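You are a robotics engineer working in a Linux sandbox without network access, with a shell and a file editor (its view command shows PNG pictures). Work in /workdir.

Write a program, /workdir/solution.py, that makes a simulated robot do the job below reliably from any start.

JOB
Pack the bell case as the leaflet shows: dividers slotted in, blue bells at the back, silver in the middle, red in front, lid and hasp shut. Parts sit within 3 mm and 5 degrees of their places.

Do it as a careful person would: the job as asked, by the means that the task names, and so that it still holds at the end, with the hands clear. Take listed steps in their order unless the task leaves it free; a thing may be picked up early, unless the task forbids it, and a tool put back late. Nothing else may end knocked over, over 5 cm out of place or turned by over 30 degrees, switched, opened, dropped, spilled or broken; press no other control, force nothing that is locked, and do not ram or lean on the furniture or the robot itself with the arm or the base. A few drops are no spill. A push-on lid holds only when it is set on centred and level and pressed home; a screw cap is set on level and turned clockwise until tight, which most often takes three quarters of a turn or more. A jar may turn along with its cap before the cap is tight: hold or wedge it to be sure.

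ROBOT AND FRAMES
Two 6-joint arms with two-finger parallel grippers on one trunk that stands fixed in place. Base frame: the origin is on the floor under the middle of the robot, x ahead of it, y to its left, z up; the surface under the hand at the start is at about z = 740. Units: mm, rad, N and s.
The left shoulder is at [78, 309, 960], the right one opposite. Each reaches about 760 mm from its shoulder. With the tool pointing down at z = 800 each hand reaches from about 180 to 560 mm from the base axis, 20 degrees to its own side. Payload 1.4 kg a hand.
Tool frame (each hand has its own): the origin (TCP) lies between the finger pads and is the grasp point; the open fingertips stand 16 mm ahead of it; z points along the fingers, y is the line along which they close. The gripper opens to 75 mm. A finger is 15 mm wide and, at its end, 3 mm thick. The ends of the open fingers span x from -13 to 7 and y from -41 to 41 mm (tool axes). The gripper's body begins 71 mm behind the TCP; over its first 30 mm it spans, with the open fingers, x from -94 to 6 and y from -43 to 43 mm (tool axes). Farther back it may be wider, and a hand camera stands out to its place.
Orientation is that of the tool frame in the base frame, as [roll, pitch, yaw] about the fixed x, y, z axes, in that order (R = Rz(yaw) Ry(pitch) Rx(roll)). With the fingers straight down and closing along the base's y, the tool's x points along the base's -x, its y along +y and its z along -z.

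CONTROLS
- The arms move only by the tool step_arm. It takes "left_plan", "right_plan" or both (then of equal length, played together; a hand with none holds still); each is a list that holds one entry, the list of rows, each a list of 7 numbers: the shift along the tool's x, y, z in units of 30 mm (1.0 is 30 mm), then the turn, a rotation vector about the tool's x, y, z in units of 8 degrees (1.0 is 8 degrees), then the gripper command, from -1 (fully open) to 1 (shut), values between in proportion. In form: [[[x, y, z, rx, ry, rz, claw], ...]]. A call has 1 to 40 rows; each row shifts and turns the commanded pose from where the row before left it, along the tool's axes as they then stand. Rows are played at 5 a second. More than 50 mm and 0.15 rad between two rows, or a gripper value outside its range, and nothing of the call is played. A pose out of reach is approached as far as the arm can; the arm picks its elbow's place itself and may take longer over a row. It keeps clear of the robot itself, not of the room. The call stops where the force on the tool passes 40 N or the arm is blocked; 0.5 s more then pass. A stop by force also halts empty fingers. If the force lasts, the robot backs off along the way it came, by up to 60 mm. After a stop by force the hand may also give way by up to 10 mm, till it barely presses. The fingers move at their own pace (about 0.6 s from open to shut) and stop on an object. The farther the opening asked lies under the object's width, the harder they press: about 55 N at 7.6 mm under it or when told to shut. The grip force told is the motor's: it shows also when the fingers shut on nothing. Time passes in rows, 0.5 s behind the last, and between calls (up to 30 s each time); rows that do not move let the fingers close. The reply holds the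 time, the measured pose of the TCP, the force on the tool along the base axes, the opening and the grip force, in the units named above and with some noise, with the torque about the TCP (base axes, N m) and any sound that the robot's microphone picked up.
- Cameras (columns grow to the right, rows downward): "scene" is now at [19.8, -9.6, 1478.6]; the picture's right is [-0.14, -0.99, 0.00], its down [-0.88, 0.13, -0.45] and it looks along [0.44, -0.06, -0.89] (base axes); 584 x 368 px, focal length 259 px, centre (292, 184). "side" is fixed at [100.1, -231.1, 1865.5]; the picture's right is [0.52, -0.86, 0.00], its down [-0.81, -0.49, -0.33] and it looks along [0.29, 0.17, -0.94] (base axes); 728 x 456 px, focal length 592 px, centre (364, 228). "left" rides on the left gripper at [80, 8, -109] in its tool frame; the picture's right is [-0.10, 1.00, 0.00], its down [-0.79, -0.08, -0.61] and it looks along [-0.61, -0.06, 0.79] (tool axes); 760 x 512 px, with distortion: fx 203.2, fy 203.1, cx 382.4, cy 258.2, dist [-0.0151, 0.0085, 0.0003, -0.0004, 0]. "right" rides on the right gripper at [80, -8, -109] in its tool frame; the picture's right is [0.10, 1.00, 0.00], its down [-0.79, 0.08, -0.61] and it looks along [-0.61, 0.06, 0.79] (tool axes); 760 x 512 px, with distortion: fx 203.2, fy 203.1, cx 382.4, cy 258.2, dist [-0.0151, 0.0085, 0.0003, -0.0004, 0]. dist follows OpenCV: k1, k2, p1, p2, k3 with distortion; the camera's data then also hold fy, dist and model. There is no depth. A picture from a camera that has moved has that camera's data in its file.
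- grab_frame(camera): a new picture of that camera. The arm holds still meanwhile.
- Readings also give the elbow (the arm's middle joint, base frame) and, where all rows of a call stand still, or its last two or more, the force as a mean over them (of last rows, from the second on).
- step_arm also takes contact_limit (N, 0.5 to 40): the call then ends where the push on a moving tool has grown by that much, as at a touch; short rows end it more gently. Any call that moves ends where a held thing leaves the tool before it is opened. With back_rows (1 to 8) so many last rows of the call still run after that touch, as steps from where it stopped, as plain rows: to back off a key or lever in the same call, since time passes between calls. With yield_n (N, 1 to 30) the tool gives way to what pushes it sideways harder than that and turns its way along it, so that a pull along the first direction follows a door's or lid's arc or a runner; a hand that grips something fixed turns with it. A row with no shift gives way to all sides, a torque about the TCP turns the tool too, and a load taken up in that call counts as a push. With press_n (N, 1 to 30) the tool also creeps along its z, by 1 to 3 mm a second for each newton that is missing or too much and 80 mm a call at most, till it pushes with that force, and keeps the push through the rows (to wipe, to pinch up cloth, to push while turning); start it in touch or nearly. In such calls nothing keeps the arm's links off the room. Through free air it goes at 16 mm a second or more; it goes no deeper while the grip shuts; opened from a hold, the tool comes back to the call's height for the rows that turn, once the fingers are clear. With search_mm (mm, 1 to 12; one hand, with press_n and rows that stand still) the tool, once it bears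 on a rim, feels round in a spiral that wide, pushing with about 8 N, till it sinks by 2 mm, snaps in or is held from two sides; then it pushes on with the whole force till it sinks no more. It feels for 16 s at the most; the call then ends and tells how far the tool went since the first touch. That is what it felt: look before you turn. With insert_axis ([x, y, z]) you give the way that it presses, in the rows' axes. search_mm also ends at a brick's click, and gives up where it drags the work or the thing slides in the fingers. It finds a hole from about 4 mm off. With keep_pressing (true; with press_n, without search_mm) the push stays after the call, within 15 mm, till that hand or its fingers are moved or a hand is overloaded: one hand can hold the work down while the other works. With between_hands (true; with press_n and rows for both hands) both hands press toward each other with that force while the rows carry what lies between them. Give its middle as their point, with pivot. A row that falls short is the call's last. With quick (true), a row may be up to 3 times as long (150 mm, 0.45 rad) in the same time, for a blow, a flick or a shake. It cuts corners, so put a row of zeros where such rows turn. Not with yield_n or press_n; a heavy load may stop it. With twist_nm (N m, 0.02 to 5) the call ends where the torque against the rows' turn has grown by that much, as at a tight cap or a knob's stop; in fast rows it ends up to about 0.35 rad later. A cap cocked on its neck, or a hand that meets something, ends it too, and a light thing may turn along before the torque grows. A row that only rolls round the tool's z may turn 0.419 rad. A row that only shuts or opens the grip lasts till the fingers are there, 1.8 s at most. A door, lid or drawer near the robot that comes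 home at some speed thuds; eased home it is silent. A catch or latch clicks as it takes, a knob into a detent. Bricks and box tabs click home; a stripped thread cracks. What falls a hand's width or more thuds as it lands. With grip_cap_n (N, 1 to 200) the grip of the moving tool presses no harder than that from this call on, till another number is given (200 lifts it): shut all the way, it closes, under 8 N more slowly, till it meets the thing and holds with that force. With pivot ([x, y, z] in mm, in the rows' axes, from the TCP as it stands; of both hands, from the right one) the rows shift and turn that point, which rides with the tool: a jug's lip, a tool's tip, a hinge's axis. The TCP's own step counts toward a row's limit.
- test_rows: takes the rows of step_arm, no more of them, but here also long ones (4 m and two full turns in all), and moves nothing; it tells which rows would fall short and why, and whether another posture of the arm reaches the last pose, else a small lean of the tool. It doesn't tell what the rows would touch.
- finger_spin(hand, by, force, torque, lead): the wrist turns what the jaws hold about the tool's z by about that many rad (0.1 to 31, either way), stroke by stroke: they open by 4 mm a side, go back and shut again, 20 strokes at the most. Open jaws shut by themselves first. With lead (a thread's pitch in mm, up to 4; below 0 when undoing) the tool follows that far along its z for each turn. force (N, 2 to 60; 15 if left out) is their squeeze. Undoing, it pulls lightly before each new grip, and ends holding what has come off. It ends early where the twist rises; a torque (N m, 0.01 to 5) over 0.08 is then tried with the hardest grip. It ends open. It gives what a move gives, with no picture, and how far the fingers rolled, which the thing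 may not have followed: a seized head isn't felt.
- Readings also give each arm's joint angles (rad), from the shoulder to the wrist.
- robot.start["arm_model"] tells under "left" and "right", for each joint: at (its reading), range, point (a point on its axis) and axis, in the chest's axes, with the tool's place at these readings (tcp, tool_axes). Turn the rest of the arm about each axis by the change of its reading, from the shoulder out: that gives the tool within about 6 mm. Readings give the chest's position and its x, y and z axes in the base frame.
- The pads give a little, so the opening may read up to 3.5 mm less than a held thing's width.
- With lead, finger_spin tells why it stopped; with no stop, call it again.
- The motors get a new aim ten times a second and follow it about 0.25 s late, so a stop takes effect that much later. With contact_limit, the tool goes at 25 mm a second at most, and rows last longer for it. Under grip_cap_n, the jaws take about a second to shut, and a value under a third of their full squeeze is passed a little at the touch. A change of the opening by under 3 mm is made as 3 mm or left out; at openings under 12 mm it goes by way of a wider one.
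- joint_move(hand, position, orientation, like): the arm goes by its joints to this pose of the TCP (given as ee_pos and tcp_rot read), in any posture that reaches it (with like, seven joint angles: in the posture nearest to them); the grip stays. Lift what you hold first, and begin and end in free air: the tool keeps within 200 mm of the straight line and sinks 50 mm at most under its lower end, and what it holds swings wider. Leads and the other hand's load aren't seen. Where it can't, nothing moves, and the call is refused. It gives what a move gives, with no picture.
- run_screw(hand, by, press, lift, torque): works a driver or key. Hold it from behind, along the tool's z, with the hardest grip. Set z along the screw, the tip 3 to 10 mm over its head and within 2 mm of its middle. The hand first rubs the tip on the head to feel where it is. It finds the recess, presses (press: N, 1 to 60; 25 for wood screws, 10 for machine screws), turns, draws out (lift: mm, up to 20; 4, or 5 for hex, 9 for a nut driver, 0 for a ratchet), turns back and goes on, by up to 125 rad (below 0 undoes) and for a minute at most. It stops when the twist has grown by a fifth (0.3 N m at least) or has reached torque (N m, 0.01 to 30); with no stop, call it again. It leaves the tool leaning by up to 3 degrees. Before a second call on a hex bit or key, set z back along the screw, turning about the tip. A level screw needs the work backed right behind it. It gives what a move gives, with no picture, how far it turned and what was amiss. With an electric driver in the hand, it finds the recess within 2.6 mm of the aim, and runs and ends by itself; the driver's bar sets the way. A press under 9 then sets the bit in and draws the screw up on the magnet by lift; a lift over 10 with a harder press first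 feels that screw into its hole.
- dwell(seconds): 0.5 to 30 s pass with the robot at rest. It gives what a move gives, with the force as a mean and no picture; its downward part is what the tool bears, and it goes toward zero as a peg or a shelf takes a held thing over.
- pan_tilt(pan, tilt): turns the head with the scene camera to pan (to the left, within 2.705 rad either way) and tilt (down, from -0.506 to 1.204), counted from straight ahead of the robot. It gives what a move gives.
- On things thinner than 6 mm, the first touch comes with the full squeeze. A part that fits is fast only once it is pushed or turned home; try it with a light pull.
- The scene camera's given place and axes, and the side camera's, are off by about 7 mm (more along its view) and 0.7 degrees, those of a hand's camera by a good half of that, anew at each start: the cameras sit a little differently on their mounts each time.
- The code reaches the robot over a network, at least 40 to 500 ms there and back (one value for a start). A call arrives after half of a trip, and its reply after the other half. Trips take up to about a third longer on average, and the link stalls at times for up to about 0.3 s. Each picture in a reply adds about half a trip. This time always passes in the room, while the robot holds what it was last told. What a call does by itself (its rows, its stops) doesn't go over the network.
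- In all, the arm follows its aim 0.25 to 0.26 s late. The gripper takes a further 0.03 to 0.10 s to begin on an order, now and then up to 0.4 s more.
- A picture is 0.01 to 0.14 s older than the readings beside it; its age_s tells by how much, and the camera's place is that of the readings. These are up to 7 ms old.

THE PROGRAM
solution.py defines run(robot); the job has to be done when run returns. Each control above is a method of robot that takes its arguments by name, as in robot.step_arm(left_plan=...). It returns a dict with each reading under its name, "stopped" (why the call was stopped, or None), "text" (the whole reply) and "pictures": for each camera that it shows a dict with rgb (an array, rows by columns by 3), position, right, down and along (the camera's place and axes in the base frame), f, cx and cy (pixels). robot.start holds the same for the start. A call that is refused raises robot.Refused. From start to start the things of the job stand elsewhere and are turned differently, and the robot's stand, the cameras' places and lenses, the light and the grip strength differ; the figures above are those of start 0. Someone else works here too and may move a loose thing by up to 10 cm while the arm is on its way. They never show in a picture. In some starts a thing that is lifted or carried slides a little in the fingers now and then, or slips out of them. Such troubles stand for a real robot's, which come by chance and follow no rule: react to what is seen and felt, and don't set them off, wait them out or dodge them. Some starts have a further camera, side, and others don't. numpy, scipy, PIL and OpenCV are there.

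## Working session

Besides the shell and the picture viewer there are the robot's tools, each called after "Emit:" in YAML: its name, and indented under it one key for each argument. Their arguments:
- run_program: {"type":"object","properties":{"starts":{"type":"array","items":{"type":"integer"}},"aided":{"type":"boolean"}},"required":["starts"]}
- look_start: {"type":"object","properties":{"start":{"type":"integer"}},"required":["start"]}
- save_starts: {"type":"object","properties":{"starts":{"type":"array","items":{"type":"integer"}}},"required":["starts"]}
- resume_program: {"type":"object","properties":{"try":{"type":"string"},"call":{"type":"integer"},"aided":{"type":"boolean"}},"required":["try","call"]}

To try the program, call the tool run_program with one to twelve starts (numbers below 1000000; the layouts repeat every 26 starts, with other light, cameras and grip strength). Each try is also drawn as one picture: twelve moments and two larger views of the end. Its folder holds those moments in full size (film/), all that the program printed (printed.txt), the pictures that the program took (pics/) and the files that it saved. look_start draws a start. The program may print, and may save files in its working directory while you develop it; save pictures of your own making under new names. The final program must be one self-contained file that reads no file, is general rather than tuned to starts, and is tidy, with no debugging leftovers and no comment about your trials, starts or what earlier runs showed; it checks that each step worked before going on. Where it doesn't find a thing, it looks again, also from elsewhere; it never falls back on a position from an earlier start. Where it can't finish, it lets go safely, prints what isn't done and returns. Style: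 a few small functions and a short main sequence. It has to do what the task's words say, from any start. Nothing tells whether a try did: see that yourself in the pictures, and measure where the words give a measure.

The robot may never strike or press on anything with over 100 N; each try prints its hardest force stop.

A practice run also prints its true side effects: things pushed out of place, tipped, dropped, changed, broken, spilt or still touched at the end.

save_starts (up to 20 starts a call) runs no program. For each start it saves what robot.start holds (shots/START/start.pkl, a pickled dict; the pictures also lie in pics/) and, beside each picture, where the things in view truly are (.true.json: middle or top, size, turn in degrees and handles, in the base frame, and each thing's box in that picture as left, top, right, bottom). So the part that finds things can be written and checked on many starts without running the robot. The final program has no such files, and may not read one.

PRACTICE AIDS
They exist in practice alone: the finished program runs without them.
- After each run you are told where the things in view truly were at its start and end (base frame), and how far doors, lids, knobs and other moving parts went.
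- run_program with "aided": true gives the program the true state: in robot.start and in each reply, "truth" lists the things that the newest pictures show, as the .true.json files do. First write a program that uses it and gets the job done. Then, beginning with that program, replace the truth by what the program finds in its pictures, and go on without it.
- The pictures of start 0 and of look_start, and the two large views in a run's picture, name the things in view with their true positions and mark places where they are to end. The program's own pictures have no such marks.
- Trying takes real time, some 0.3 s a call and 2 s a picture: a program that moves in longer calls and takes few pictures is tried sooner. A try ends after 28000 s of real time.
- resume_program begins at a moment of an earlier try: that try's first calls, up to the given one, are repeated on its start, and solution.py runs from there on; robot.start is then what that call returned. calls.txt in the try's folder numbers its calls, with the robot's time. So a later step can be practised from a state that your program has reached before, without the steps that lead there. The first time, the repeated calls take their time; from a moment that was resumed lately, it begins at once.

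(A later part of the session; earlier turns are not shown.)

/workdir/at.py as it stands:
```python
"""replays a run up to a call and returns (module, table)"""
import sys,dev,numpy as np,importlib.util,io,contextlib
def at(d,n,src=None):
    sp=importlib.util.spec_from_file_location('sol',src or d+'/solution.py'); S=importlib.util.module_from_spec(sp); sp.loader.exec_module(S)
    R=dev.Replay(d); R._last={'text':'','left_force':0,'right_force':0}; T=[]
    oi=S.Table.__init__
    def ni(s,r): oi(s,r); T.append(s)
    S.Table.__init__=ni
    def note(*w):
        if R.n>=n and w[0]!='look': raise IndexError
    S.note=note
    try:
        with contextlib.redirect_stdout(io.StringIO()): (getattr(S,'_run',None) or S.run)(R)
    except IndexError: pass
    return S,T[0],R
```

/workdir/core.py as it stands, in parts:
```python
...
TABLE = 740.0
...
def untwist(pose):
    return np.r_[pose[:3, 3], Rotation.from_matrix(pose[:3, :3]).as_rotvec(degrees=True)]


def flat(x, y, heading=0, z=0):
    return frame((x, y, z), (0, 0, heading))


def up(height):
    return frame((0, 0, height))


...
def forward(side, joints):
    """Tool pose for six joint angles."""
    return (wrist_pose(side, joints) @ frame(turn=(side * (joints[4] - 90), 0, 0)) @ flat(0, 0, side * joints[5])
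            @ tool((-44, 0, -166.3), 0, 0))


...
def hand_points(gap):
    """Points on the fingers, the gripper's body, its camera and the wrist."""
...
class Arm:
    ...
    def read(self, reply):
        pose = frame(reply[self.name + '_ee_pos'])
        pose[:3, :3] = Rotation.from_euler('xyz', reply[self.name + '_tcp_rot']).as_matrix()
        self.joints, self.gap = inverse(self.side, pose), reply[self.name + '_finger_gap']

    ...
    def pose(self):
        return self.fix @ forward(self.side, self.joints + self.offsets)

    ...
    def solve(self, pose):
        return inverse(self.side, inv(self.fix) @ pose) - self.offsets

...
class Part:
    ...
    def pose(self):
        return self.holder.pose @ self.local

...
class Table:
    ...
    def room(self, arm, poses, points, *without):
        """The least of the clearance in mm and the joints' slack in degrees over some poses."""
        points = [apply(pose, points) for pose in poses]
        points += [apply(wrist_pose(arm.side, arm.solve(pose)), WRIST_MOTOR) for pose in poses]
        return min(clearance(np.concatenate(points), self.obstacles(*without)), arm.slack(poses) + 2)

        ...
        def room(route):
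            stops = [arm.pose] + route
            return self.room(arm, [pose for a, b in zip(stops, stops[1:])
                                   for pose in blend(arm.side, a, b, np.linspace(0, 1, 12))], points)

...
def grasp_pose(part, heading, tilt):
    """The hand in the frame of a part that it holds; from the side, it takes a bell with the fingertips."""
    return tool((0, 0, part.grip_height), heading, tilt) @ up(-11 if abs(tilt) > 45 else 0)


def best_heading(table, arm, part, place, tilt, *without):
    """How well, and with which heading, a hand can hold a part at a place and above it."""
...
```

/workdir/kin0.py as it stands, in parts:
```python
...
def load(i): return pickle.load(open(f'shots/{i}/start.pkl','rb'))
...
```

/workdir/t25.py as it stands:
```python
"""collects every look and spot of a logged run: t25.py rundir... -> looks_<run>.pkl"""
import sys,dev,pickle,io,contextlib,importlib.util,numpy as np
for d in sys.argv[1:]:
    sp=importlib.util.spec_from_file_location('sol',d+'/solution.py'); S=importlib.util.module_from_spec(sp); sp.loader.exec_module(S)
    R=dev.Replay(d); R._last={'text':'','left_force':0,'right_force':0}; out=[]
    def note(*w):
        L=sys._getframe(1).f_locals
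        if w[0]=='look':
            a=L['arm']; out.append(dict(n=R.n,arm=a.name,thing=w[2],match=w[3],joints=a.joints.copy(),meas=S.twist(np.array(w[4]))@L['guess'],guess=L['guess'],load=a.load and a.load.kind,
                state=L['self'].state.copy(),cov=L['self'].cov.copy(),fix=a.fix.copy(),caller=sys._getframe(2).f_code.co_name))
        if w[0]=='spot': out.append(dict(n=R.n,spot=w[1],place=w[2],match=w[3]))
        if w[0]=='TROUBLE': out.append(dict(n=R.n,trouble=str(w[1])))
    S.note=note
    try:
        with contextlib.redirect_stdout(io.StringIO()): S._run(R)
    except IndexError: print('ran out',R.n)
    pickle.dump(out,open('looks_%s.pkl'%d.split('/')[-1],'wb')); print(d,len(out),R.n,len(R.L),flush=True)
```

Emit:
run_program:
  starts: [72,84,85,86,87,88,89,90,91,92,93,94]

```text
start 72: the program ran to its end; ended at 342 s after 217 calls; force stops 0; side effects: none; picture: runs/050_start72/film.png
truly, at the start (base frame, mm): bell case middle [408.0, -9.0, 768.0], turned -110.0 degrees; long divider middle [472.0, 270.0, 767.0], turned -83.0 degrees; short divider middle [392.0, 261.0, 767.0], turned -83.0 degrees; long divider middle [432.0, 266.0, 767.0], turned -83.0 degrees; short divider middle [353.0, 256.0, 767.0], turned -83.0 degrees; blue souvenir bell middle [460.0, -290.0, 788.0], turned 90.0 degrees; blue souvenir bell middle [310.0, -365.0, 788.0], turned 90.0 degrees; blue souvenir bell middle [385.0, -215.0, 788.0], turned 90.0 degrees; silver souvenir bell middle [310.0, -215.0, 788.0], turned 90.0 degrees; silver souvenir bell middle [460.0, -365.0, 788.0], turned 90.0 degrees; silver souvenir bell middle [385.0, -290.0, 788.0], turned 90.0 degrees; red souvenir bell middle [385.0, -365.0, 788.0], turned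 90.0 degrees; red souvenir bell middle [460.0, -215.0, 788.0], turned 90.0 degrees; red souvenir bell middle [310.0, -290.0, 788.0], turned 90.0 degrees; brass hasp middle [534.0, -55.0, 991.0], turned to 80.0 degrees (shut 0.0, open 100.0); bell case lid middle [537.0, -56.0, 877.0], turned to 100.0 degrees (shut 0.0, open 100.0)
truly, at the end (base frame, mm): bell case middle [408.0, -9.0, 768.0], turned -110.0 degrees; long divider middle [436.0, -19.0, 769.0], turned -110.0 degrees; short divider middle [401.0, -38.0, 769.0], turned -20.0 degrees; long divider middle [386.0, -1.0, 769.0], turned -110.0 degrees; short divider middle [421.0, 17.0, 769.0], turned -20.0 degrees; blue souvenir bell middle [460.0, -290.0, 788.0], turned 90.0 degrees; blue souvenir bell middle [312.0, -371.0, 788.0], turned 90.0 degrees; blue souvenir bell middle [385.0, -215.0, 788.0], turned 90.0 degrees; silver souvenir bell middle [310.0, -215.0, 788.0], turned 90.0 degrees; silver souvenir bell middle [460.0, -365.0, 788.0], turned 90.0 degrees; silver souvenir bell middle [385.0, -290.0, 788.0], turned 90.0 degrees; red souvenir bell middle [385.0, -365.0, 788.0], turned 90.0 degrees; red souvenir bell middle [460.0, -215.0, 788.0], turned 90.0 degrees; red souvenir bell middle [310.0, -290.0, 788.0], turned 90.0 degrees; souvenir bell tray middle [385.0, -290.0, 747.0], turned -90.0 degrees; divider tray middle [411.0, 263.0, 753.0], turned -83.0 degrees
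truly, parts that move: brass hasp turns from 0 (shut) to 100 (open) degrees: 80 at the start, 80 to 80 on the way, 80 at the end; bell case lid turns from 0 (shut) to 100 (open) degrees: 100 at the start, 100 to 100 on the way, 100 at the end
Trouble: out of reach for the right arm
Trouble: out of reach for the right arm
Trouble: out of reach for the right arm
Trouble: out of reach for the right arm
Trouble: out of reach for the right arm
Trouble: out of reach for the right arm
Not done: blue bell, blue bell, blue bell, silver bell, silver bell, silver bell, red bell, red bell, red bell, lid, hasp

start 84: the program ran to its end; ended at 810 s after 540 calls; force stops 0; side effects: none; picture: runs/050_start84/film.png
truly, at the start (base frame, mm): bell case middle [450.0, 34.0, 768.0], turned -98.0 degrees; long divider middle [526.0, 334.0, 767.0], turned -92.0 degrees; short divider middle [446.0, 336.0, 767.0], turned -92.0 degrees; long divider middle [486.0, 335.0, 767.0], turned -92.0 degrees; short divider middle [406.0, 337.0, 767.0], turned -92.0 degrees; blue souvenir bell middle [510.0, -240.0, 788.0], turned 90.0 degrees; blue souvenir bell middle [360.0, -315.0, 788.0], turned 90.0 degrees; blue souvenir bell middle [435.0, -165.0, 788.0], turned 90.0 degrees; silver souvenir bell middle [360.0, -165.0, 788.0], turned 90.0 degrees; silver souvenir bell middle [510.0, -315.0, 788.0], turned 90.0 degrees; silver souvenir bell middle [435.0, -240.0, 788.0], turned 90.0 degrees; red souvenir bell middle [435.0, -315.0, 788.0], turned 90.0 degrees; red souvenir bell middle [510.0, -165.0, 788.0], turned 90.0 degrees; red souvenir bell middle [360.0, -240.0, 788.0], turned 90.0 degrees; brass hasp middle [583.0, 15.0, 991.0], turned to 80.0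 degrees (shut 0.0, open 100.0); bell case lid middle [587.0, 15.0, 877.0], turned to 100.0 degrees (shut 0.0, open 100.0)
truly, at the end (base frame, mm): bell case middle [450.0, 34.0, 768.0], turned -98.0 degrees; long divider middle [480.0, 30.0, 769.0], turned 82.0 degrees; short divider middle [450.0, 4.0, 769.0], turned 172.0 degrees; long divider middle [428.0, 37.0, 769.0], turned 82.0 degrees; short divider middle [458.0, 62.0, 769.0], turned 172.0 degrees; blue souvenir bell middle [498.0, -32.0, 790.0], turned 23.0 degrees; blue souvenir bell middle [506.0, 26.0, 790.0], turned 95.0 degrees; blue souvenir bell middle [514.0, 84.0, 790.0], turned 118.0 degrees; silver souvenir bell middle [455.0, 34.0, 790.0], turned 108.0 degrees; silver souvenir bell middle [446.0, -25.0, 790.0], turned 120.0 degrees; silver souvenir bell middle [463.0, 93.0, 790.0], turned 142.0 degrees; red souvenir bell middle [402.0, 39.0, 790.0], turned 119.0 degrees; red souvenir bell middle [395.0, -17.0, 790.0], turned 106.0 degrees; red souvenir bell middle [411.0, 99.0, 790.0], turned 107.0 degrees; divider tray middle [466.0, 335.0, 753.0], turned -92.0 degrees; souvenir bell tray middle [435.0, -240.0, 747.0], turned -90.0 degrees
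truly, parts that move: brass hasp turns from 0 (shut) to 100 (open) degrees: 80 at the start, -0 to 80.1 on the way, 0 at the end; bell case lid turns from 0 (shut) to 100 (open) degrees: 100 at the start, -0 to 100 on the way, -0 at the end

start 85: the program ran to its end; ended at 897 s after 505 calls; force stops 0; side effects: none; picture: runs/050_start85/film.png
truly, at the start (base frame, mm): bell case middle [400.0, 127.0, 768.0], turned -94.0 degrees; long divider middle [415.0, 441.0, 767.0], turned -85.0 degrees; short divider middle [336.0, 433.0, 767.0], turned -85.0 degrees; long divider middle [375.0, 437.0, 767.0], turned -85.0 degrees; short divider middle [296.0, 430.0, 767.0], turned -85.0 degrees; blue souvenir bell middle [410.0, -140.0, 788.0], turned 90.0 degrees; blue souvenir bell middle [260.0, -215.0, 788.0], turned 90.0 degrees; blue souvenir bell middle [335.0, -65.0, 788.0], turned 90.0 degrees; silver souvenir bell middle [260.0, -65.0, 788.0], turned 90.0 degrees; silver souvenir bell middle [410.0, -215.0, 788.0], turned 90.0 degrees; silver souvenir bell middle [335.0, -140.0, 788.0], turned 90.0 degrees; red souvenir bell middle [335.0, -215.0, 788.0], turned 90.0 degrees; red souvenir bell middle [410.0, -65.0, 788.0], turned 90.0 degrees; red souvenir bell middle [260.0, -140.0, 788.0], turned 90.0 degrees; brass hasp middle [534.0, 118.0, 991.0], turned to 80.0 degrees (shut 0.0, open 100.0); bell case lid middle [538.0, 118.0, 877.0], turned to 100.0 degrees (shut 0.0, open 100.0)
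truly, at the end (base frame, mm): bell case middle [400.0, 127.0, 768.0], turned -94.0 degrees; long divider middle [431.0, 124.0, 769.0], turned -94.0 degrees; short divider middle [402.0, 97.0, 769.0], turned 176.0 degrees; long divider middle [378.0, 128.0, 769.0], turned 86.0 degrees; short divider middle [406.0, 155.0, 769.0], turned 176.0 degrees; blue souvenir bell middle [456.0, 123.0, 790.0], turned 134.0 degrees; blue souvenir bell middle [452.0, 65.0, 790.0], turned -178.0 degrees; blue souvenir bell middle [460.0, 181.0, 790.0], turned 121.0 degrees; silver souvenir bell middle [401.0, 68.0, 790.0], turned 35.0 degrees; silver souvenir bell middle [405.0, 126.0, 790.0], turned 110.0 degrees; silver souvenir bell middle [408.0, 185.0, 790.0], turned 99.0 degrees; red souvenir bell middle [352.0, 129.0, 790.0], turned 102.0 degrees; red souvenir bell middle [349.0, 72.0, 790.0], turned 110.0 degrees; red souvenir bell middle [355.0, 187.0, 790.0], turned 86.0 degrees; divider tray middle [353.0, 435.0, 753.0], turned -84.0 degrees; brass hasp middle [316.0, 132.0, 783.0], turned to -0.0 degrees (shut 0.0, open 100.0)
truly, parts that move: brass hasp turns from 0 (shut) to 100 (open) degrees: 80 at the start, -0 to 80.1 on the way, -0 at the end; bell case lid turns from 0 (shut) to 100 (open) degrees: 100 at the start, -0 to 100 on the way, -0 at the end

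start 86: the program ran to its end; ended at 964 s after 535 calls; force stops 0; side effects: none; picture: runs/050_start86/film.png
truly, at the start (base frame, mm): bell case middle [461.0, 29.0, 768.0], turned -99.0 degrees; long divider middle [508.0, 318.0, 767.0], turned -97.0 degrees; short divider middle [428.0, 328.0, 767.0], turned -97.0 degrees; long divider middle [468.0, 323.0, 767.0], turned -97.0 degrees; short divider middle [389.0, 333.0, 767.0], turned -97.0 degrees; blue souvenir bell middle [519.0, -220.0, 788.0], turned 91.0 degrees; blue souvenir bell middle [371.0, -299.0, 788.0], turned 91.0 degrees; blue souvenir bell middle [442.0, -147.0, 788.0], turned 91.0 degrees; silver souvenir bell middle [358.0, -140.0, 788.0], turned 114.0 degrees; silver souvenir bell middle [521.0, -295.0, 788.0], turned 91.0 degrees; silver souvenir bell middle [444.0, -222.0, 788.0], turned 91.0 degrees; red souvenir bell middle [446.0, -297.0, 788.0], turned 91.0 degrees; red souvenir bell middle [517.0, -145.0, 788.0], turned 91.0 degrees; red souvenir bell middle [369.0, -224.0, 788.0], turned 91.0 degrees; souvenir bell tray middle [444.0, -222.0, 747.0], turned -89.0 degrees; brass hasp middle [594.0, 8.0, 991.0], turned to 80.0 degrees (shut 0.0, open 100.0)
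truly, at the end (base frame, mm): bell case middle [461.0, 29.0, 768.0], turned -99.0 degrees; long divider middle [491.0, 24.0, 769.0], turned 81.0 degrees; short divider middle [460.0, -1.0, 769.0], turned 171.0 degrees; long divider middle [439.0, 32.0, 769.0], turned 81.0 degrees; short divider middle [469.0, 57.0, 769.0], turned 171.0 degrees; blue souvenir bell middle [508.0, -38.0, 790.0], turned 154.0 degrees; blue souvenir bell middle [517.0, 19.0, 790.0], turned 95.0 degrees; blue souvenir bell middle [524.0, 77.0, 790.0], turned 117.0 degrees; silver souvenir bell middle [465.0, 28.0, 790.0], turned 117.0 degrees; silver souvenir bell middle [457.0, -29.0, 790.0], turned 118.0 degrees; silver souvenir bell middle [474.0, 85.0, 790.0], turned 106.0 degrees; red souvenir bell middle [414.0, 36.0, 790.0], turned 121.0 degrees; red souvenir bell middle [405.0, -21.0, 790.0], turned 105.0 degrees; red souvenir bell middle [422.0, 94.0, 790.0], turned 128.0 degrees; divider tray middle [447.0, 326.0, 753.0], turned -97.0 degrees; souvenir bell tray middle [444.0, -222.0, 747.0], turned -89.0 degrees
truly, parts that move: brass hasp turns from 0 (shut) to 100 (open) degrees: 80 at the start, -0 to 80.1 on the way, 0 at the end; bell case lid turns from 0 (shut) to 100 (open) degrees: 100 at the start, -0 to 100 on the way, -0 at the end

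start 87: the program ran to its end; ended at 903 s after 505 calls; force stops 0; side effects: none; picture: runs/050_start87/film.png
truly, at the start (base frame, mm): bell case middle [423.0, 152.0, 768.0], turned -89.0 degrees; long divider middle [458.0, 454.0, 767.0], turned -77.0 degrees; short divider middle [380.0, 436.0, 767.0], turned -77.0 degrees; long divider middle [419.0, 445.0, 767.0], turned -77.0 degrees; short divider middle [341.0, 427.0, 767.0], turned -77.0 degrees; blue souvenir bell middle [460.0, -140.0, 788.0], turned 90.0 degrees; blue souvenir bell middle [310.0, -215.0, 788.0], turned 90.0 degrees; blue souvenir bell middle [385.0, -65.0, 788.0], turned 90.0 degrees; silver souvenir bell middle [310.0, -65.0, 788.0], turned 90.0 degrees; silver souvenir bell middle [460.0, -215.0, 788.0], turned 90.0 degrees; silver souvenir bell middle [385.0, -140.0, 788.0], turned 90.0 degrees; red souvenir bell middle [385.0, -215.0, 788.0], turned 90.0 degrees; red souvenir bell middle [460.0, -65.0, 788.0], turned 90.0 degrees; red souvenir bell middle [310.0, -140.0, 788.0], turned 90.0 degrees; brass hasp middle [557.0, 154.0, 991.0], turned to 80.0 degrees (shut 0.0, open 100.0); bell case lid middle [561.0, 154.0, 877.0], turned to 100.0 degrees (shut 0.0, open 100.0)
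truly, at the end (base frame, mm): bell case middle [423.0, 152.0, 768.0], turned -89.0 degrees; long divider middle [453.0, 152.0, 769.0], turned 91.0 degrees; short divider middle [427.0, 122.0, 769.0], turned -179.0 degrees; long divider middle [401.0, 151.0, 769.0], turned 91.0 degrees; short divider middle [426.0, 181.0, 769.0], turned -179.0 degrees; blue souvenir bell middle [481.0, 95.0, 790.0], turned 139.0 degrees; blue souvenir bell middle [479.0, 153.0, 790.0], turned 140.0 degrees; blue souvenir bell middle [479.0, 211.0, 790.0], turned 127.0 degrees; silver souvenir bell middle [426.0, 210.0, 790.0], turned 116.0 degrees; silver souvenir bell middle [428.0, 94.0, 790.0], turned 116.0 degrees; silver souvenir bell middle [427.0, 151.0, 790.0], turned 93.0 degrees; red souvenir bell middle [373.0, 209.0, 790.0], turned 153.0 degrees; red souvenir bell middle [376.0, 94.0, 790.0], turned 115.0 degrees; red souvenir bell middle [375.0, 151.0, 790.0], turned 67.0 degrees; divider tray middle [398.0, 440.0, 753.0], turned -77.0 degrees; brass hasp middle [339.0, 151.0, 783.0], turned to 0.0 degrees (shut 0.0, open 100.0)
truly, parts that move: brass hasp turns from 0 (shut) to 100 (open) degrees: 80 at the start, -0 to 80.1 on the way, 0 at the end; bell case lid turns from 0 (shut) to 100 (open) degrees: 100 at the start, -0 to 100 on the way, -0 at the end

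start 88: the program ran to its end; ended at 763 s after 480 calls; force stops 0; side effects: none; picture: runs/050_start88/film.png
truly, at the start (base frame, mm): bell case middle [454.0, 16.0, 768.0], turned -82.0 degrees; long divider middle [518.0, 253.0, 767.0], turned -108.0 degrees; short divider middle [441.0, 277.0, 767.0], turned -108.0 degrees; long divider middle [480.0, 265.0, 767.0], turned -108.0 degrees; short divider middle [403.0, 289.0, 767.0], turned -108.0 degrees; blue souvenir bell middle [510.0, -290.0, 788.0], turned 90.0 degrees; blue souvenir bell middle [360.0, -365.0, 788.0], turned 90.0 degrees; blue souvenir bell middle [435.0, -215.0, 788.0], turned 90.0 degrees; silver souvenir bell middle [360.0, -215.0, 788.0], turned 90.0 degrees; silver souvenir bell middle [510.0, -365.0, 788.0], turned 90.0 degrees; silver souvenir bell middle [435.0, -290.0, 788.0], turned 90.0 degrees; red souvenir bell middle [435.0, -365.0, 788.0], turned 90.0 degrees; red souvenir bell middle [510.0, -215.0, 788.0], turned 90.0 degrees; red souvenir bell middle [360.0, -290.0, 788.0], turned 90.0 degrees; divider tray middle [460.0, 271.0, 753.0], turned -108.0 degrees; souvenir bell tray middle [435.0, -290.0, 747.0], turned -90.0 degrees
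truly, at the end (base frame, mm): bell case middle [454.0, 16.0, 768.0], turned -82.0 degrees; long divider middle [484.0, 20.0, 769.0], turned 98.0 degrees; short divider middle [462.0, -12.0, 769.0], turned -172.0 degrees; long divider middle [432.0, 13.0, 769.0], turned 98.0 degrees; short divider middle [454.0, 46.0, 769.0], turned -172.0 degrees; blue souvenir bell middle [519.0, -34.0, 790.0], turned 170.0 degrees; blue souvenir bell middle [510.0, 24.0, 790.0], turned 123.0 degrees; blue souvenir bell middle [502.0, 81.0, 790.0], turned 98.0 degrees; silver souvenir bell middle [459.0, 17.0, 790.0], turned 111.0 degrees; silver souvenir bell middle [466.0, -41.0, 790.0], turned 146.0 degrees; silver souvenir bell middle [450.0, 75.0, 790.0], turned 123.0 degrees; red souvenir bell middle [407.0, 9.0, 790.0], turned 135.0 degrees; red souvenir bell middle [415.0, -47.0, 790.0], turned 121.0 degrees; red souvenir bell middle [398.0, 68.0, 790.0], turned 104.0 degrees; souvenir bell tray middle [435.0, -290.0, 747.0], turned -90.0 degrees; divider tray middle [460.0, 271.0, 753.0], turned -107.0 degrees
truly, parts that move: bell case lid turns from 0 (shut) to 100 (open) degrees: 100 at the start, -0 to 100 on the way, -0 at the end; brass hasp turns from 0 (shut) to 100 (open) degrees: 80 at the start, 1.5 to 80.1 on the way, 1.5 at the end

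start 89: the program ran to its end; ended at 799 s after 498 calls; force stops 0; side effects: none; picture: runs/050_start89/film.png
truly, at the start (base frame, mm): bell case middle [455.0, 49.0, 768.0], turned -111.0 degrees; long divider middle [444.0, 298.0, 767.0], turned -89.0 degrees; short divider middle [364.0, 297.0, 767.0], turned -89.0 degrees; long divider middle [404.0, 298.0, 767.0], turned -89.0 degrees; short divider middle [324.0, 297.0, 767.0], turned -89.0 degrees; blue souvenir bell middle [470.0, -222.0, 788.0], turned 25.0 degrees; blue souvenir bell middle [317.0, -315.0, 788.0], turned 91.0 degrees; blue souvenir bell middle [389.0, -163.0, 788.0], turned 91.0 degrees; silver souvenir bell middle [314.0, -165.0, 788.0], turned 91.0 degrees; silver souvenir bell middle [467.0, -312.0, 788.0], turned 91.0 degrees; silver souvenir bell middle [391.0, -238.0, 788.0], turned 91.0 degrees; red souvenir bell middle [403.0, -328.0, 788.0], turned -64.0 degrees; red souvenir bell middle [464.0, -162.0, 788.0], turned 91.0 degrees; red souvenir bell middle [316.0, -240.0, 788.0], turned 91.0 degrees; souvenir bell tray middle [391.0, -238.0, 747.0], turned -89.0 degrees; brass hasp middle [581.0, 2.0, 991.0], turned to 80.0 degrees (shut 0.0, open 100.0)
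truly, at the end (base frame, mm): bell case middle [456.0, 49.0, 768.0], turned -111.0 degrees; long divider middle [484.0, 38.0, 769.0], turned 69.0 degrees; short divider middle [449.0, 20.0, 769.0], turned -21.0 degrees; long divider middle [435.0, 57.0, 769.0], turned -111.0 degrees; short divider middle [469.0, 75.0, 769.0], turned -21.0 degrees; blue souvenir bell middle [488.0, -25.0, 790.0], turned 63.0 degrees; blue souvenir bell middle [508.0, 29.0, 790.0], turned 141.0 degrees; blue souvenir bell middle [529.0, 84.0, 790.0], turned 117.0 degrees; silver souvenir bell middle [438.0, -6.0, 790.0], turned 106.0 degrees; silver souvenir bell middle [481.0, 102.0, 790.0], turned 132.0 degrees; red souvenir bell middle [431.0, 121.0, 790.0], turned -17.0 degrees; red souvenir bell middle [391.0, 12.0, 790.0], turned 132.0 degrees; divider tray middle [385.0, 298.0, 753.0], turned -89.0 degrees; souvenir bell tray middle [391.0, -238.0, 747.0], turned -89.0 degrees
truly, parts that move: brass hasp turns from 0 (shut) to 100 (open) degrees: 80 at the start, -0 to 81.1 on the way, 0 at the end; bell case lid turns from 0 (shut) to 100 (open) degrees: 100 at the start, -0 to 100 on the way, -0 at the end

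start 90: the program ran to its end; ended at 1069 s after 609 calls; force stops 0; side effects: none; picture: runs/050_start90/film.png
truly, at the start (base frame, mm): bell case middle [506.0, 139.0, 768.0], turned -76.0 degrees; long divider middle [497.0, 394.0, 767.0], turned -86.0 degrees; short divider middle [417.0, 389.0, 767.0], turned -86.0 degrees; long divider middle [457.0, 391.0, 767.0], turned -86.0 degrees; short divider middle [377.0, 386.0, 767.0], turned -86.0 degrees; blue souvenir bell middle [510.0, -140.0, 788.0], turned 90.0 degrees; blue souvenir bell middle [360.0, -215.0, 788.0], turned 90.0 degrees; blue souvenir bell middle [435.0, -65.0, 788.0], turned 90.0 degrees; silver souvenir bell middle [360.0, -65.0, 788.0], turned 90.0 degrees; silver souvenir bell middle [510.0, -215.0, 788.0], turned 90.0 degrees; silver souvenir bell middle [435.0, -140.0, 788.0], turned 90.0 degrees; red souvenir bell middle [435.0, -215.0, 788.0], turned 90.0 degrees; red souvenir bell middle [510.0, -65.0, 788.0], turned 90.0 degrees; red souvenir bell middle [360.0, -140.0, 788.0], turned 90.0 degrees; brass hasp middle [636.0, 173.0, 991.0], turned to 80.0 degrees (shut 0.0, open 100.0); bell case lid middle [639.0, 174.0, 877.0], turned to 100.0 degrees (shut 0.0, open 100.0)
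truly, at the end (base frame, mm): bell case middle [506.0, 139.0, 768.0], turned -76.0 degrees; long divider middle [535.0, 147.0, 769.0], turned 104.0 degrees; short divider middle [516.0, 112.0, 769.0], turned -166.0 degrees; long divider middle [484.0, 134.0, 769.0], turned 104.0 degrees; short divider middle [502.0, 169.0, 769.0], turned -166.0 degrees; blue souvenir bell middle [574.0, 98.0, 790.0], turned 118.0 degrees; blue souvenir bell middle [546.0, 210.0, 790.0], turned 153.0 degrees; blue souvenir bell middle [559.0, 153.0, 790.0], turned 142.0 degrees; silver souvenir bell middle [495.0, 197.0, 790.0], turned 129.0 degrees; silver souvenir bell middle [523.0, 85.0, 790.0], turned 116.0 degrees; silver souvenir bell middle [510.0, 141.0, 790.0], turned 137.0 degrees; red souvenir bell middle [474.0, 72.0, 790.0], turned 117.0 degrees; red souvenir bell middle [460.0, 128.0, 790.0], turned 104.0 degrees; red souvenir bell middle [444.0, 185.0, 790.0], turned 128.0 degrees; divider tray middle [437.0, 390.0, 753.0], turned -86.0 degrees; brass hasp middle [424.0, 118.0, 783.0], turned to 0.0 degrees (shut 0.0, open 100.0)
truly, parts that move: brass hasp turns from 0 (shut) to 100 (open) degrees: 80 at the start, -0 to 80.3 on the way, 0 at the end; bell case lid turns from 0 (shut) to 100 (open) degrees: 100 at the start, -0 to 100 on the way, -0 at the end
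Trouble: stopped in row 7 (left hand): the held thing left the tool; the commanded pose is now the measured one

start 91: the program ran to its end; ended at 962 s after 605 calls; force stops 0; side effects: none; picture: runs/050_start91/film.png
truly, at the start (base frame, mm): bell case middle [477.0, 63.0, 768.0], turned -91.0 degrees; long divider middle [497.0, 312.0, 767.0], turned -119.0 degrees; short divider middle [427.0, 351.0, 767.0], turned -119.0 degrees; long divider middle [462.0, 331.0, 767.0], turned -119.0 degrees; short divider middle [392.0, 370.0, 767.0], turned -119.0 degrees; blue souvenir bell middle [510.0, -240.0, 788.0], turned 90.0 degrees; blue souvenir bell middle [360.0, -315.0, 788.0], turned 90.0 degrees; blue souvenir bell middle [435.0, -165.0, 788.0], turned 90.0 degrees; silver souvenir bell middle [360.0, -165.0, 788.0], turned 90.0 degrees; silver souvenir bell middle [510.0, -315.0, 788.0], turned 90.0 degrees; silver souvenir bell middle [435.0, -240.0, 788.0], turned 90.0 degrees; red souvenir bell middle [435.0, -315.0, 788.0], turned 90.0 degrees; red souvenir bell middle [506.0, -178.0, 788.0], turned 49.0 degrees; red souvenir bell middle [360.0, -240.0, 788.0], turned 90.0 degrees; brass hasp middle [611.0, 60.0, 991.0], turned to 80.0 degrees (shut 0.0, open 100.0); bell case lid middle [615.0, 60.0, 877.0], turned to 100.0 degrees (shut 0.0, open 100.0)
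truly, at the end (base frame, mm): bell case middle [477.0, 63.0, 768.0], turned -92.0 degrees; short divider middle [481.0, 34.0, 769.0], turned 178.0 degrees; long divider middle [455.0, 64.0, 769.0], turned 88.0 degrees; short divider middle [483.0, 92.0, 769.0], turned 178.0 degrees; blue souvenir bell middle [533.0, 4.0, 790.0], turned 30.0 degrees; blue souvenir bell middle [534.0, 61.0, 790.0], turned 113.0 degrees; blue souvenir bell middle [535.0, 120.0, 790.0], turned 124.0 degrees; silver souvenir bell middle [479.0, 5.0, 790.0], turned 104.0 degrees; silver souvenir bell middle [481.0, 63.0, 790.0], turned 129.0 degrees; silver souvenir bell middle [483.0, 121.0, 790.0], turned 114.0 degrees; red souvenir bell middle [428.0, 7.0, 790.0], turned 125.0 degrees; red souvenir bell middle [428.0, 63.0, 790.0], turned 83.0 degrees; red souvenir bell middle [430.0, 123.0, 790.0], turned 115.0 degrees; divider tray middle [442.0, 342.0, 753.0], turned -119.0 degrees; souvenir bell tray middle [435.0, -240.0, 747.0], turned -90.0 degrees
truly, parts that move: brass hasp turns from 0 (shut) to 100 (open) degrees: 80 at the start, -0 to 80.1 on the way, -0 at the end; bell case lid turns from 0 (shut) to 100 (open) degrees: 100 at the start, -0 to 100 on the way, -0 at the end
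Trouble: the rack is not where it was
Trouble: stopped in row 8 (right hand): the held thing left the tool; the commanded pose is now the measured one

start 92: the program ran to its end; ended at 870 s after 614 calls; force stops 0; side effects: none; picture: runs/050_start92/film.png
truly, at the start (base frame, mm): bell case middle [441.0, -25.0, 768.0], turned -106.0 degrees; long divider middle [460.0, 242.0, 767.0], turned -94.0 degrees; short divider middle [380.0, 247.0, 767.0], turned -94.0 degrees; long divider middle [420.0, 245.0, 767.0], turned -94.0 degrees; short divider middle [340.0, 250.0, 767.0], turned -94.0 degrees; blue souvenir bell middle [466.0, -279.0, 788.0], turned 95.0 degrees; blue souvenir bell middle [323.0, -367.0, 788.0], turned 95.0 degrees; blue souvenir bell middle [385.0, -211.0, 788.0], turned 95.0 degrees; silver souvenir bell middle [310.0, -217.0, 788.0], turned 95.0 degrees; silver souvenir bell middle [473.0, -354.0, 788.0], turned 95.0 degrees; silver souvenir bell middle [392.0, -286.0, 788.0], turned 95.0 degrees; red souvenir bell middle [398.0, -360.0, 788.0], turned 95.0 degrees; red souvenir bell middle [460.0, -204.0, 788.0], turned 95.0 degrees; red souvenir bell middle [317.0, -292.0, 788.0], turned 95.0 degrees; souvenir bell tray middle [392.0, -286.0, 747.0], turned -85.0 degrees; brass hasp middle [570.0, -62.0, 991.0], turned to 80.0 degrees (shut 0.0, open 100.0)
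truly, at the end (base frame, mm): bell case middle [442.0, -25.0, 768.0], turned -106.0 degrees; long divider middle [471.0, -34.0, 769.0], turned -106.0 degrees; short divider middle [437.0, -54.0, 769.0], turned -17.0 degrees; long divider middle [421.0, -18.0, 769.0], turned -107.0 degrees; short divider middle [454.0, 2.0, 769.0], turned -17.0 degrees; blue souvenir bell middle [480.0, -97.0, 790.0], turned 138.0 degrees; blue souvenir bell middle [513.0, 15.0, 790.0], turned 139.0 degrees; silver souvenir bell middle [430.0, -82.0, 790.0], turned 126.0 degrees; silver souvenir bell middle [462.0, 31.0, 790.0], turned 143.0 degrees; red souvenir bell middle [396.0, -10.0, 790.0], turned 129.0 degrees; red souvenir bell middle [379.0, -67.0, 790.0], turned 100.0 degrees; red souvenir bell middle [412.0, 45.0, 790.0], turned 141.0 degrees; souvenir bell tray middle [392.0, -286.0, 747.0], turned -85.0 degrees; divider tray middle [401.0, 246.0, 753.0], turned -94.0 degrees
truly, parts that move: brass hasp turns from 0 (shut) to 100 (open) degrees: 80 at the start, -0 to 80 on the way, 0 at the end; bell case lid turns from 0 (shut) to 100 (open) degrees: 100 at the start, -0 to 100 on the way, -0 at the end

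start 93: the program ran to its end; ended at 703 s after 451 calls; force stops 0; side effects: none; picture: runs/050_start93/film.png
truly, at the start (base frame, mm): bell case middle [426.0, 119.0, 768.0], turned -85.0 degrees; long divider middle [472.0, 400.0, 767.0], turned -100.0 degrees; short divider middle [393.0, 413.0, 767.0], turned -100.0 degrees; long divider middle [433.0, 407.0, 767.0], turned -100.0 degrees; short divider middle [354.0, 420.0, 767.0], turned -100.0 degrees; blue souvenir bell middle [456.0, -127.0, 788.0], turned 90.0 degrees; blue souvenir bell middle [306.0, -203.0, 788.0], turned 90.0 degrees; blue souvenir bell middle [380.0, -53.0, 788.0], turned 90.0 degrees; silver souvenir bell middle [305.0, -53.0, 788.0], turned 90.0 degrees; silver souvenir bell middle [456.0, -202.0, 788.0], turned 90.0 degrees; silver souvenir bell middle [381.0, -128.0, 788.0], turned 90.0 degrees; red souvenir bell middle [381.0, -203.0, 788.0], turned 90.0 degrees; red souvenir bell middle [455.0, -52.0, 788.0], turned 90.0 degrees; red souvenir bell middle [306.0, -128.0, 788.0], turned 90.0 degrees; souvenir bell tray middle [381.0, -128.0, 747.0], turned -90.0 degrees; brass hasp middle [560.0, 130.0, 991.0], turned to 80.0 degrees (shut 0.0, open 100.0)
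truly, at the end (base frame, mm): bell case middle [427.0, 119.0, 768.0], turned -85.0 degrees; long divider middle [456.0, 121.0, 769.0], turned 95.0 degrees; short divider middle [432.0, 90.0, 769.0], turned -175.0 degrees; long divider middle [404.0, 117.0, 769.0], turned 95.0 degrees; short divider middle [427.0, 148.0, 769.0], turned -175.0 degrees; blue souvenir bell middle [487.0, 65.0, 790.0], turned 11.0 degrees; blue souvenir bell middle [478.0, 182.0, 790.0], turned 130.0 degrees; silver souvenir bell middle [431.0, 120.0, 790.0], turned 71.0 degrees; silver souvenir bell middle [435.0, 61.0, 790.0], turned 131.0 degrees; red souvenir bell middle [384.0, 56.0, 790.0], turned 106.0 degrees; red souvenir bell middle [378.0, 114.0, 790.0], turned 81.0 degrees; divider tray middle [412.0, 410.0, 753.0], turned -99.0 degrees; brass hasp middle [342.0, 112.0, 783.0], turned to 0.0 degrees (shut 0.0, open 100.0); souvenir bell tray middle [381.0, -128.0, 747.0], turned -90.0 degrees; bell case lid middle [430.0, 119.0, 828.0], turned to -0.0 degrees (shut 0.0, open 100.0)
truly, parts that move: brass hasp turns from 0 (shut) to 100 (open) degrees: 80 at the start, -0 to 80.1 on the way, 0 at the end; bell case lid turns from 0 (shut) to 100 (open) degrees: 100 at the start, -0 to 100 on the way, -0 at the end

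start 94: the program ran to its end; ended at 974 s after 525 calls; force stops 0; side effects: none; picture: runs/050_start94/film.png
truly, at the start (base frame, mm): bell case middle [455.0, 61.0, 768.0], turned -67.0 degrees; long divider middle [466.0, 355.0, 767.0], turned -73.0 degrees; short divider middle [390.0, 331.0, 767.0], turned -73.0 degrees; long divider middle [428.0, 343.0, 767.0], turned -73.0 degrees; short divider middle [352.0, 319.0, 767.0], turned -73.0 degrees; blue souvenir bell middle [460.0, -240.0, 788.0], turned 90.0 degrees; blue souvenir bell middle [310.0, -315.0, 788.0], turned 90.0 degrees; blue souvenir bell middle [385.0, -165.0, 788.0], turned 90.0 degrees; silver souvenir bell middle [310.0, -165.0, 788.0], turned 90.0 degrees; silver souvenir bell middle [460.0, -315.0, 788.0], turned 90.0 degrees; silver souvenir bell middle [385.0, -240.0, 788.0], turned 90.0 degrees; red souvenir bell middle [384.0, -324.0, 788.0], turned 93.0 degrees; red souvenir bell middle [460.0, -165.0, 788.0], turned 90.0 degrees; red souvenir bell middle [310.0, -240.0, 788.0], turned 90.0 degrees; souvenir bell tray middle [385.0, -240.0, 747.0], turned -90.0 degrees; brass hasp middle [578.0, 114.0, 991.0], turned to 80.0 degrees (shut 0.0, open 100.0)
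truly, at the end (base frame, mm): bell case middle [456.0, 61.0, 768.0], turned -67.0 degrees; long divider middle [435.0, 52.0, 769.0], turned -67.0 degrees; short divider middle [471.0, 35.0, 769.0], turned 23.0 degrees; long divider middle [484.0, 72.0, 769.0], turned -67.0 degrees; short divider middle [447.0, 89.0, 769.0], turned 23.0 degrees; blue souvenir bell middle [531.0, 29.0, 790.0], turned -177.0 degrees; blue souvenir bell middle [485.0, 137.0, 790.0], turned -165.0 degrees; blue souvenir bell middle [508.0, 83.0, 790.0], turned 111.0 degrees; silver souvenir bell middle [482.0, 9.0, 790.0], turned 105.0 degrees; silver souvenir bell middle [460.0, 63.0, 790.0], turned 147.0 degrees; silver souvenir bell middle [437.0, 116.0, 790.0], turned 124.0 degrees; red souvenir bell middle [389.0, 96.0, 790.0], turned 114.0 degrees; red souvenir bell middle [435.0, -12.0, 790.0], turned 123.0 degrees; red souvenir bell middle [412.0, 42.0, 790.0], turned 135.0 degrees; divider tray middle [409.0, 337.0, 753.0], turned -73.0 degrees; souvenir bell tray middle [385.0, -240.0, 747.0], turned -90.0 degrees
truly, parts that move: brass hasp turns from 0 (shut) to 100 (open) degrees: 80 at the start, -0 to 80 on the way, -0 at the end; bell case lid turns from 0 (shut) to 100 (open) degrees: 100 at the start, -0 to 100 on the way, -0 at the end
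```

```bash
cd /workdir; grep -E "look right|calib" runs/050_start72/notes.txt | cut -c1-120; tail -n 200 runs/050_start72/notes.txt | awk '$1>=160' | grep -v -E "spot |colour|measure" | cut -c1-150 | head -n 30; echo; grep -B6 -A12 "TROUBLE the rack" runs/050_start91/notes.txt | grep -v "spot [ct]" | cut -c1-130
```

```text
  6 calibrate 0.74 [-1.7  0.4 -0.7  0.3 -0.1  0.0]
  8 calibrate 0.61 [-1.4  0.4 -0.8  0.2 -0.2  0.0]
 10 calibrate 0.69 [-1.6  0.2 -0.7  0.2 -0.1 -0.0]
 12 look right tray 0.47 [-1.0  3.5 12.4 -0.6  5.7 -3.4] 8.68
 15 calibrate 0.86 [-0.9 -0.3  4.0 -0.5  0.2 -0.1]
184 look right case 0.62 [-31.5   3.6  -1.9   0.8   1.1  -0.7] 34.96
186 look right tray 0.39 [-1.6 -0.0  0.9 -0.2  0.7  0.1] 0.86
199 look right case 0.61 [-26.0  13.9   9.0   0.1   0.4  -1.1] 12.04
160 look left case 0.68 [ 0.1 -0.5  0.1 -0.1 -0.2  0.2] 0.16
160 hover [ 0.5  0.6 -1.1]
165 look left case 0.67 [ 0.1  0.0  0.2 -0.1 -0.2  0.1] 0.12
165 hover [ 0.8  0.5 -0.8]
167 look left case 0.67 [-0.1  0.7  0.4 -0.1 -0.2  0.0] 0.22
167 hover [ 0.7  0.5 -0.8]
169 look left case 0.68 [-0.2  0.8  0.4 -0.1 -0.2  0.0] 0.23
169 hover [ 0.5  0.7 -0.8]
173 look left case 0.67 [-0.1  1.0  0.5 -0.1 -0.2 -0.1] 0.37
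173 hover [0.8 0.2 0.4]
174 down 32 [-1.3 -0.8 30.6 -0.1 -0.1 -0.2]
175 down 15 [-1.6 -0.7 14.7 -0.1 -0.3 -0.2]
176 down -3 [-1.3 -0.7 -0.0 -0.0 -0.2 -0.1]
179 travel left 1 36.00 15
181 look left case 0.66 [-0.1  2.0  1.5 -0.2 -0.1 -0.1] 1.44
181 put short [0.0 0.0 0.2 0.0 0.0 0.0] 0.14
181 plan right 8.63 0 24
181 travel left 1 21.04 15
182 travel right 1 15.30 13.30
184 look right case 0.62 [-31.5   3.6  -1.9   0.8   1.1  -0.7] 34.96
184 travel right 1 27.96 15
186 look right tray 0.39 [-1.6 -0.0  0.9 -0.2  0.7  0.1] 0.86
186 check right blue 108
191 grip 11.20 [-0.7 -0.2 -1.6 -0.0  0.0 -0.0]
193 gauge blue 0.69 [ 0.5 -0.2 -1.5 -0.1 -0.5 -0.0]
193 travel right 1 -21.61 -23.61
193 TROUBLE out of reach for the right arm
194 travel right 1 14.20 12.20
197 travel right 1 14.09 12.09
199 look right case 0.61 [-26.0  13.9   9.0   0.1   0.4  -1.1] 12.04

  8 bell silver 0.14 [21.9 47.9]
  8 travel right 1 17.74 15
  9 travel left 1 19.20 15
 11 calibrate 0.83 [-0.6 -1.6  4.0 -0.3  0.0 -0.6]
 11 travel left 1 33.40 15
 13 look left rack 0.29 [20.4 15.2 18.5 -1.9  1.6  5.1] 4.92
 13 TROUBLE the rack is not where it was
 14 travel left 1 19.04 15
 18 spot rack [459.9 342.8  60.3] 0.27
 18 spot rack [388.5 383.2  60.5] 0.18
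 18 spot rack [352.0 404.5  60.2] 0.16
 18 spot rack [491.4 325.1  61.0] 0.20
```

```bash
cd /workdir && cat > t29.py <<'E'
from at import *
np.set_printoptions(precision=1,suppress=True,linewidth=200)
S,tb,R=at('runs/050_start72',int(sys.argv[1]))
a=tb.right; p=a.load; print(R.n,tb.state, S.untwist(a.fix))
place=tb.case.pose@p.bound[1]; print(p.tilt,S.best_heading(tb,a,p,place,p.tilt))
for h in range(-180,180,12):
    low=place@S.grasp_pose(p,h,p.tilt); P=[low,S.up(48)@low,S.up(96)@low]
    r=tb.room(a,P,S.hand_points(26),p)
    if r>-20: print(h,'%.1f'%r,[a.solve(q) for q in P[::2]])
E
n=$(grep -m1 TROUBLE runs/050_start72/notes.txt | awk '{print $1}'); python3 t29.py $n
```

```text
193 [  -0.3    0.8   -0.3    1.6   -1.7    1.7   -0.5   -0.2   -0.6   -4.4    0.4    2.   438.1  -12.7  -19.7  406.6  257.5    6.9  405.  -291.5    0.2] [ 6.2 -1.8 -3.1 -0.1 -0.4  0.1]
24 (np.float64(-11.481842474331854), 60)
48 -15.7 [array([36.8, 59.8, 53.5, 48.5, 92.5,  5.4]), array([36.7, 63.8, 23.7, 74.2, 92.5,  5.4])]
60 -11.4 [array([36.1, 59.7, 53.7, 48.2, 87.4, -6.1]), array([36.1, 63.4, 24.6, 73.6, 87.4, -6.2])]
```

```bash
cd /workdir && export OMP_NUM_THREADS=1; python3 t25.py runs/050_start72 && cat > t30.py <<'E'
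import pickle,sys,numpy as np,dev
from core import *
from scipy.optimize import least_squares
np.set_printoptions(precision=1,suppress=True,linewidth=200)
L=[l for l in pickle.load(open('looks_050_start72.pkl','rb')) if 'meas' in l]
st=dev.read('runs/050_start72')[0][2]; print({k:v for k,v in st.items() if 'chest' in k or 'joint' in k})
T={'case':flat(408,-9,-20,TABLE)@flat(4,0),'tray':flat(385,-290,0,TABLE),'rack':flat(412,263,7,TABLE)}
for arm,side in (('right',-1),('left',1)):
    M=[l for l in L if l['arm']==arm][:8 if side<0 else 60:1 if side<0 else 6]
    def res(o): return np.array([untwist(inv(forward(side,l['joints']+o))@T[l['thing']]@inv(l['meas'])) for l in M])
    o=least_squares(lambda o:(res(o)/(2,2,2,.8,.8,.8)).ravel(),np.zeros(6)).x; print(arm,o)
    for l,r,r0 in zip(M,res(o),res(0*o)): print(l['n'],l['thing'],l['joints'],r,r0)
E
python3 t30.py
```

```text
runs/050_start72 117 217 218
{'left_joint angles': [0.784, 0.323, 0.0, 1.487, 1.325, 1.573, 0.78], 'right_joint angles': [-0.826, 0.059, 0.0, 1.812, 1.262, 1.581, -0.817], 'chest position': [-0.1, -0.2, 960.0], 'chest axes': [[1.0, 0.0, 0.0], [0.0, 1.0, 0.0], [0.0, 0.0, 1.0]]}
right [ 2.  -2.9  2.7 -4.   1.8  4.4]
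12 tray [  1.4 -16.6 124.2  47.   90.7   1.9] [ 0.1 -7.7 -9.5 -0.2 -1.4  0.3] [-3.5  0.2 -9.5  0.4 -5.7  2.9]
184 case [ 51.1  31.9  82.8  62.  112.7  66.9] [ 9.   1.4  2.8 -0.6  0.4  0.9] [10.5 14.6 -8.4 -4.4 -2.7  5. ]
186 tray [-14.4  -7.6 127.6  42.6  84.3 -15.9] [  3.1 -12.1  -7.5   0.   -1.7  -0. ] [-1.7 -5.6 -7.3  2.1 -5.4  2.1]
199 case [ 50.4  29.7  82.9  64.2 112.5  66.9] [ 9.   1.5  2.5 -0.6  0.6  0.9] [10.5 14.4 -8.2 -4.4 -2.6  5. ]
left [-1.6  1.1 -1.   2.  -2.2  0.5]
17 rack [ 11.9  -5.5 126.4  35.1  97.6  16.7] [ 0.1 -1.5  1.7  0.8 -0.3 -0.4] [ 4.1  1.   2.5  1.6  2.4 -2.1]
45 case [ 42.3  48.4  65.6  54.6  78.6 -69.4] [ 3.2 -1.  -0.6  0.2  0.7  0. ] [12.8 -5.3  2.4  2.5 -0.4 -2.4]
65 rack [ 11.   30.5 102.9  43.2  87.1 -74. ] [-1.7  1.7 -1.6 -0.5  0.  -0.1] [ 3.8 -3.2  2.2  2.  -1.4 -2.3]
107 rack [  7.8  17.8 113.7  42.7  76.6 -76.9] [-1.1  1.5 -0.1 -0.3  0.1  0.1] [ 3.1 -2.8  1.3  1.8 -1.5 -2.4]
134 case [46.2 47.5 67.5 49.7 98.3 24. ] [ 3.   0.   0.1  0.1 -0.3  0.2] [ 7.   8.2  4.6  0.7  2.6 -1.5]
165 case [39.8 42.2 76.5 45.6 96.7 17.2] [ 1.3  1.1 -0.3  0.  -0.1 -0. ] [ 6.   8.3  3.6  1.   2.7 -1.8]
```

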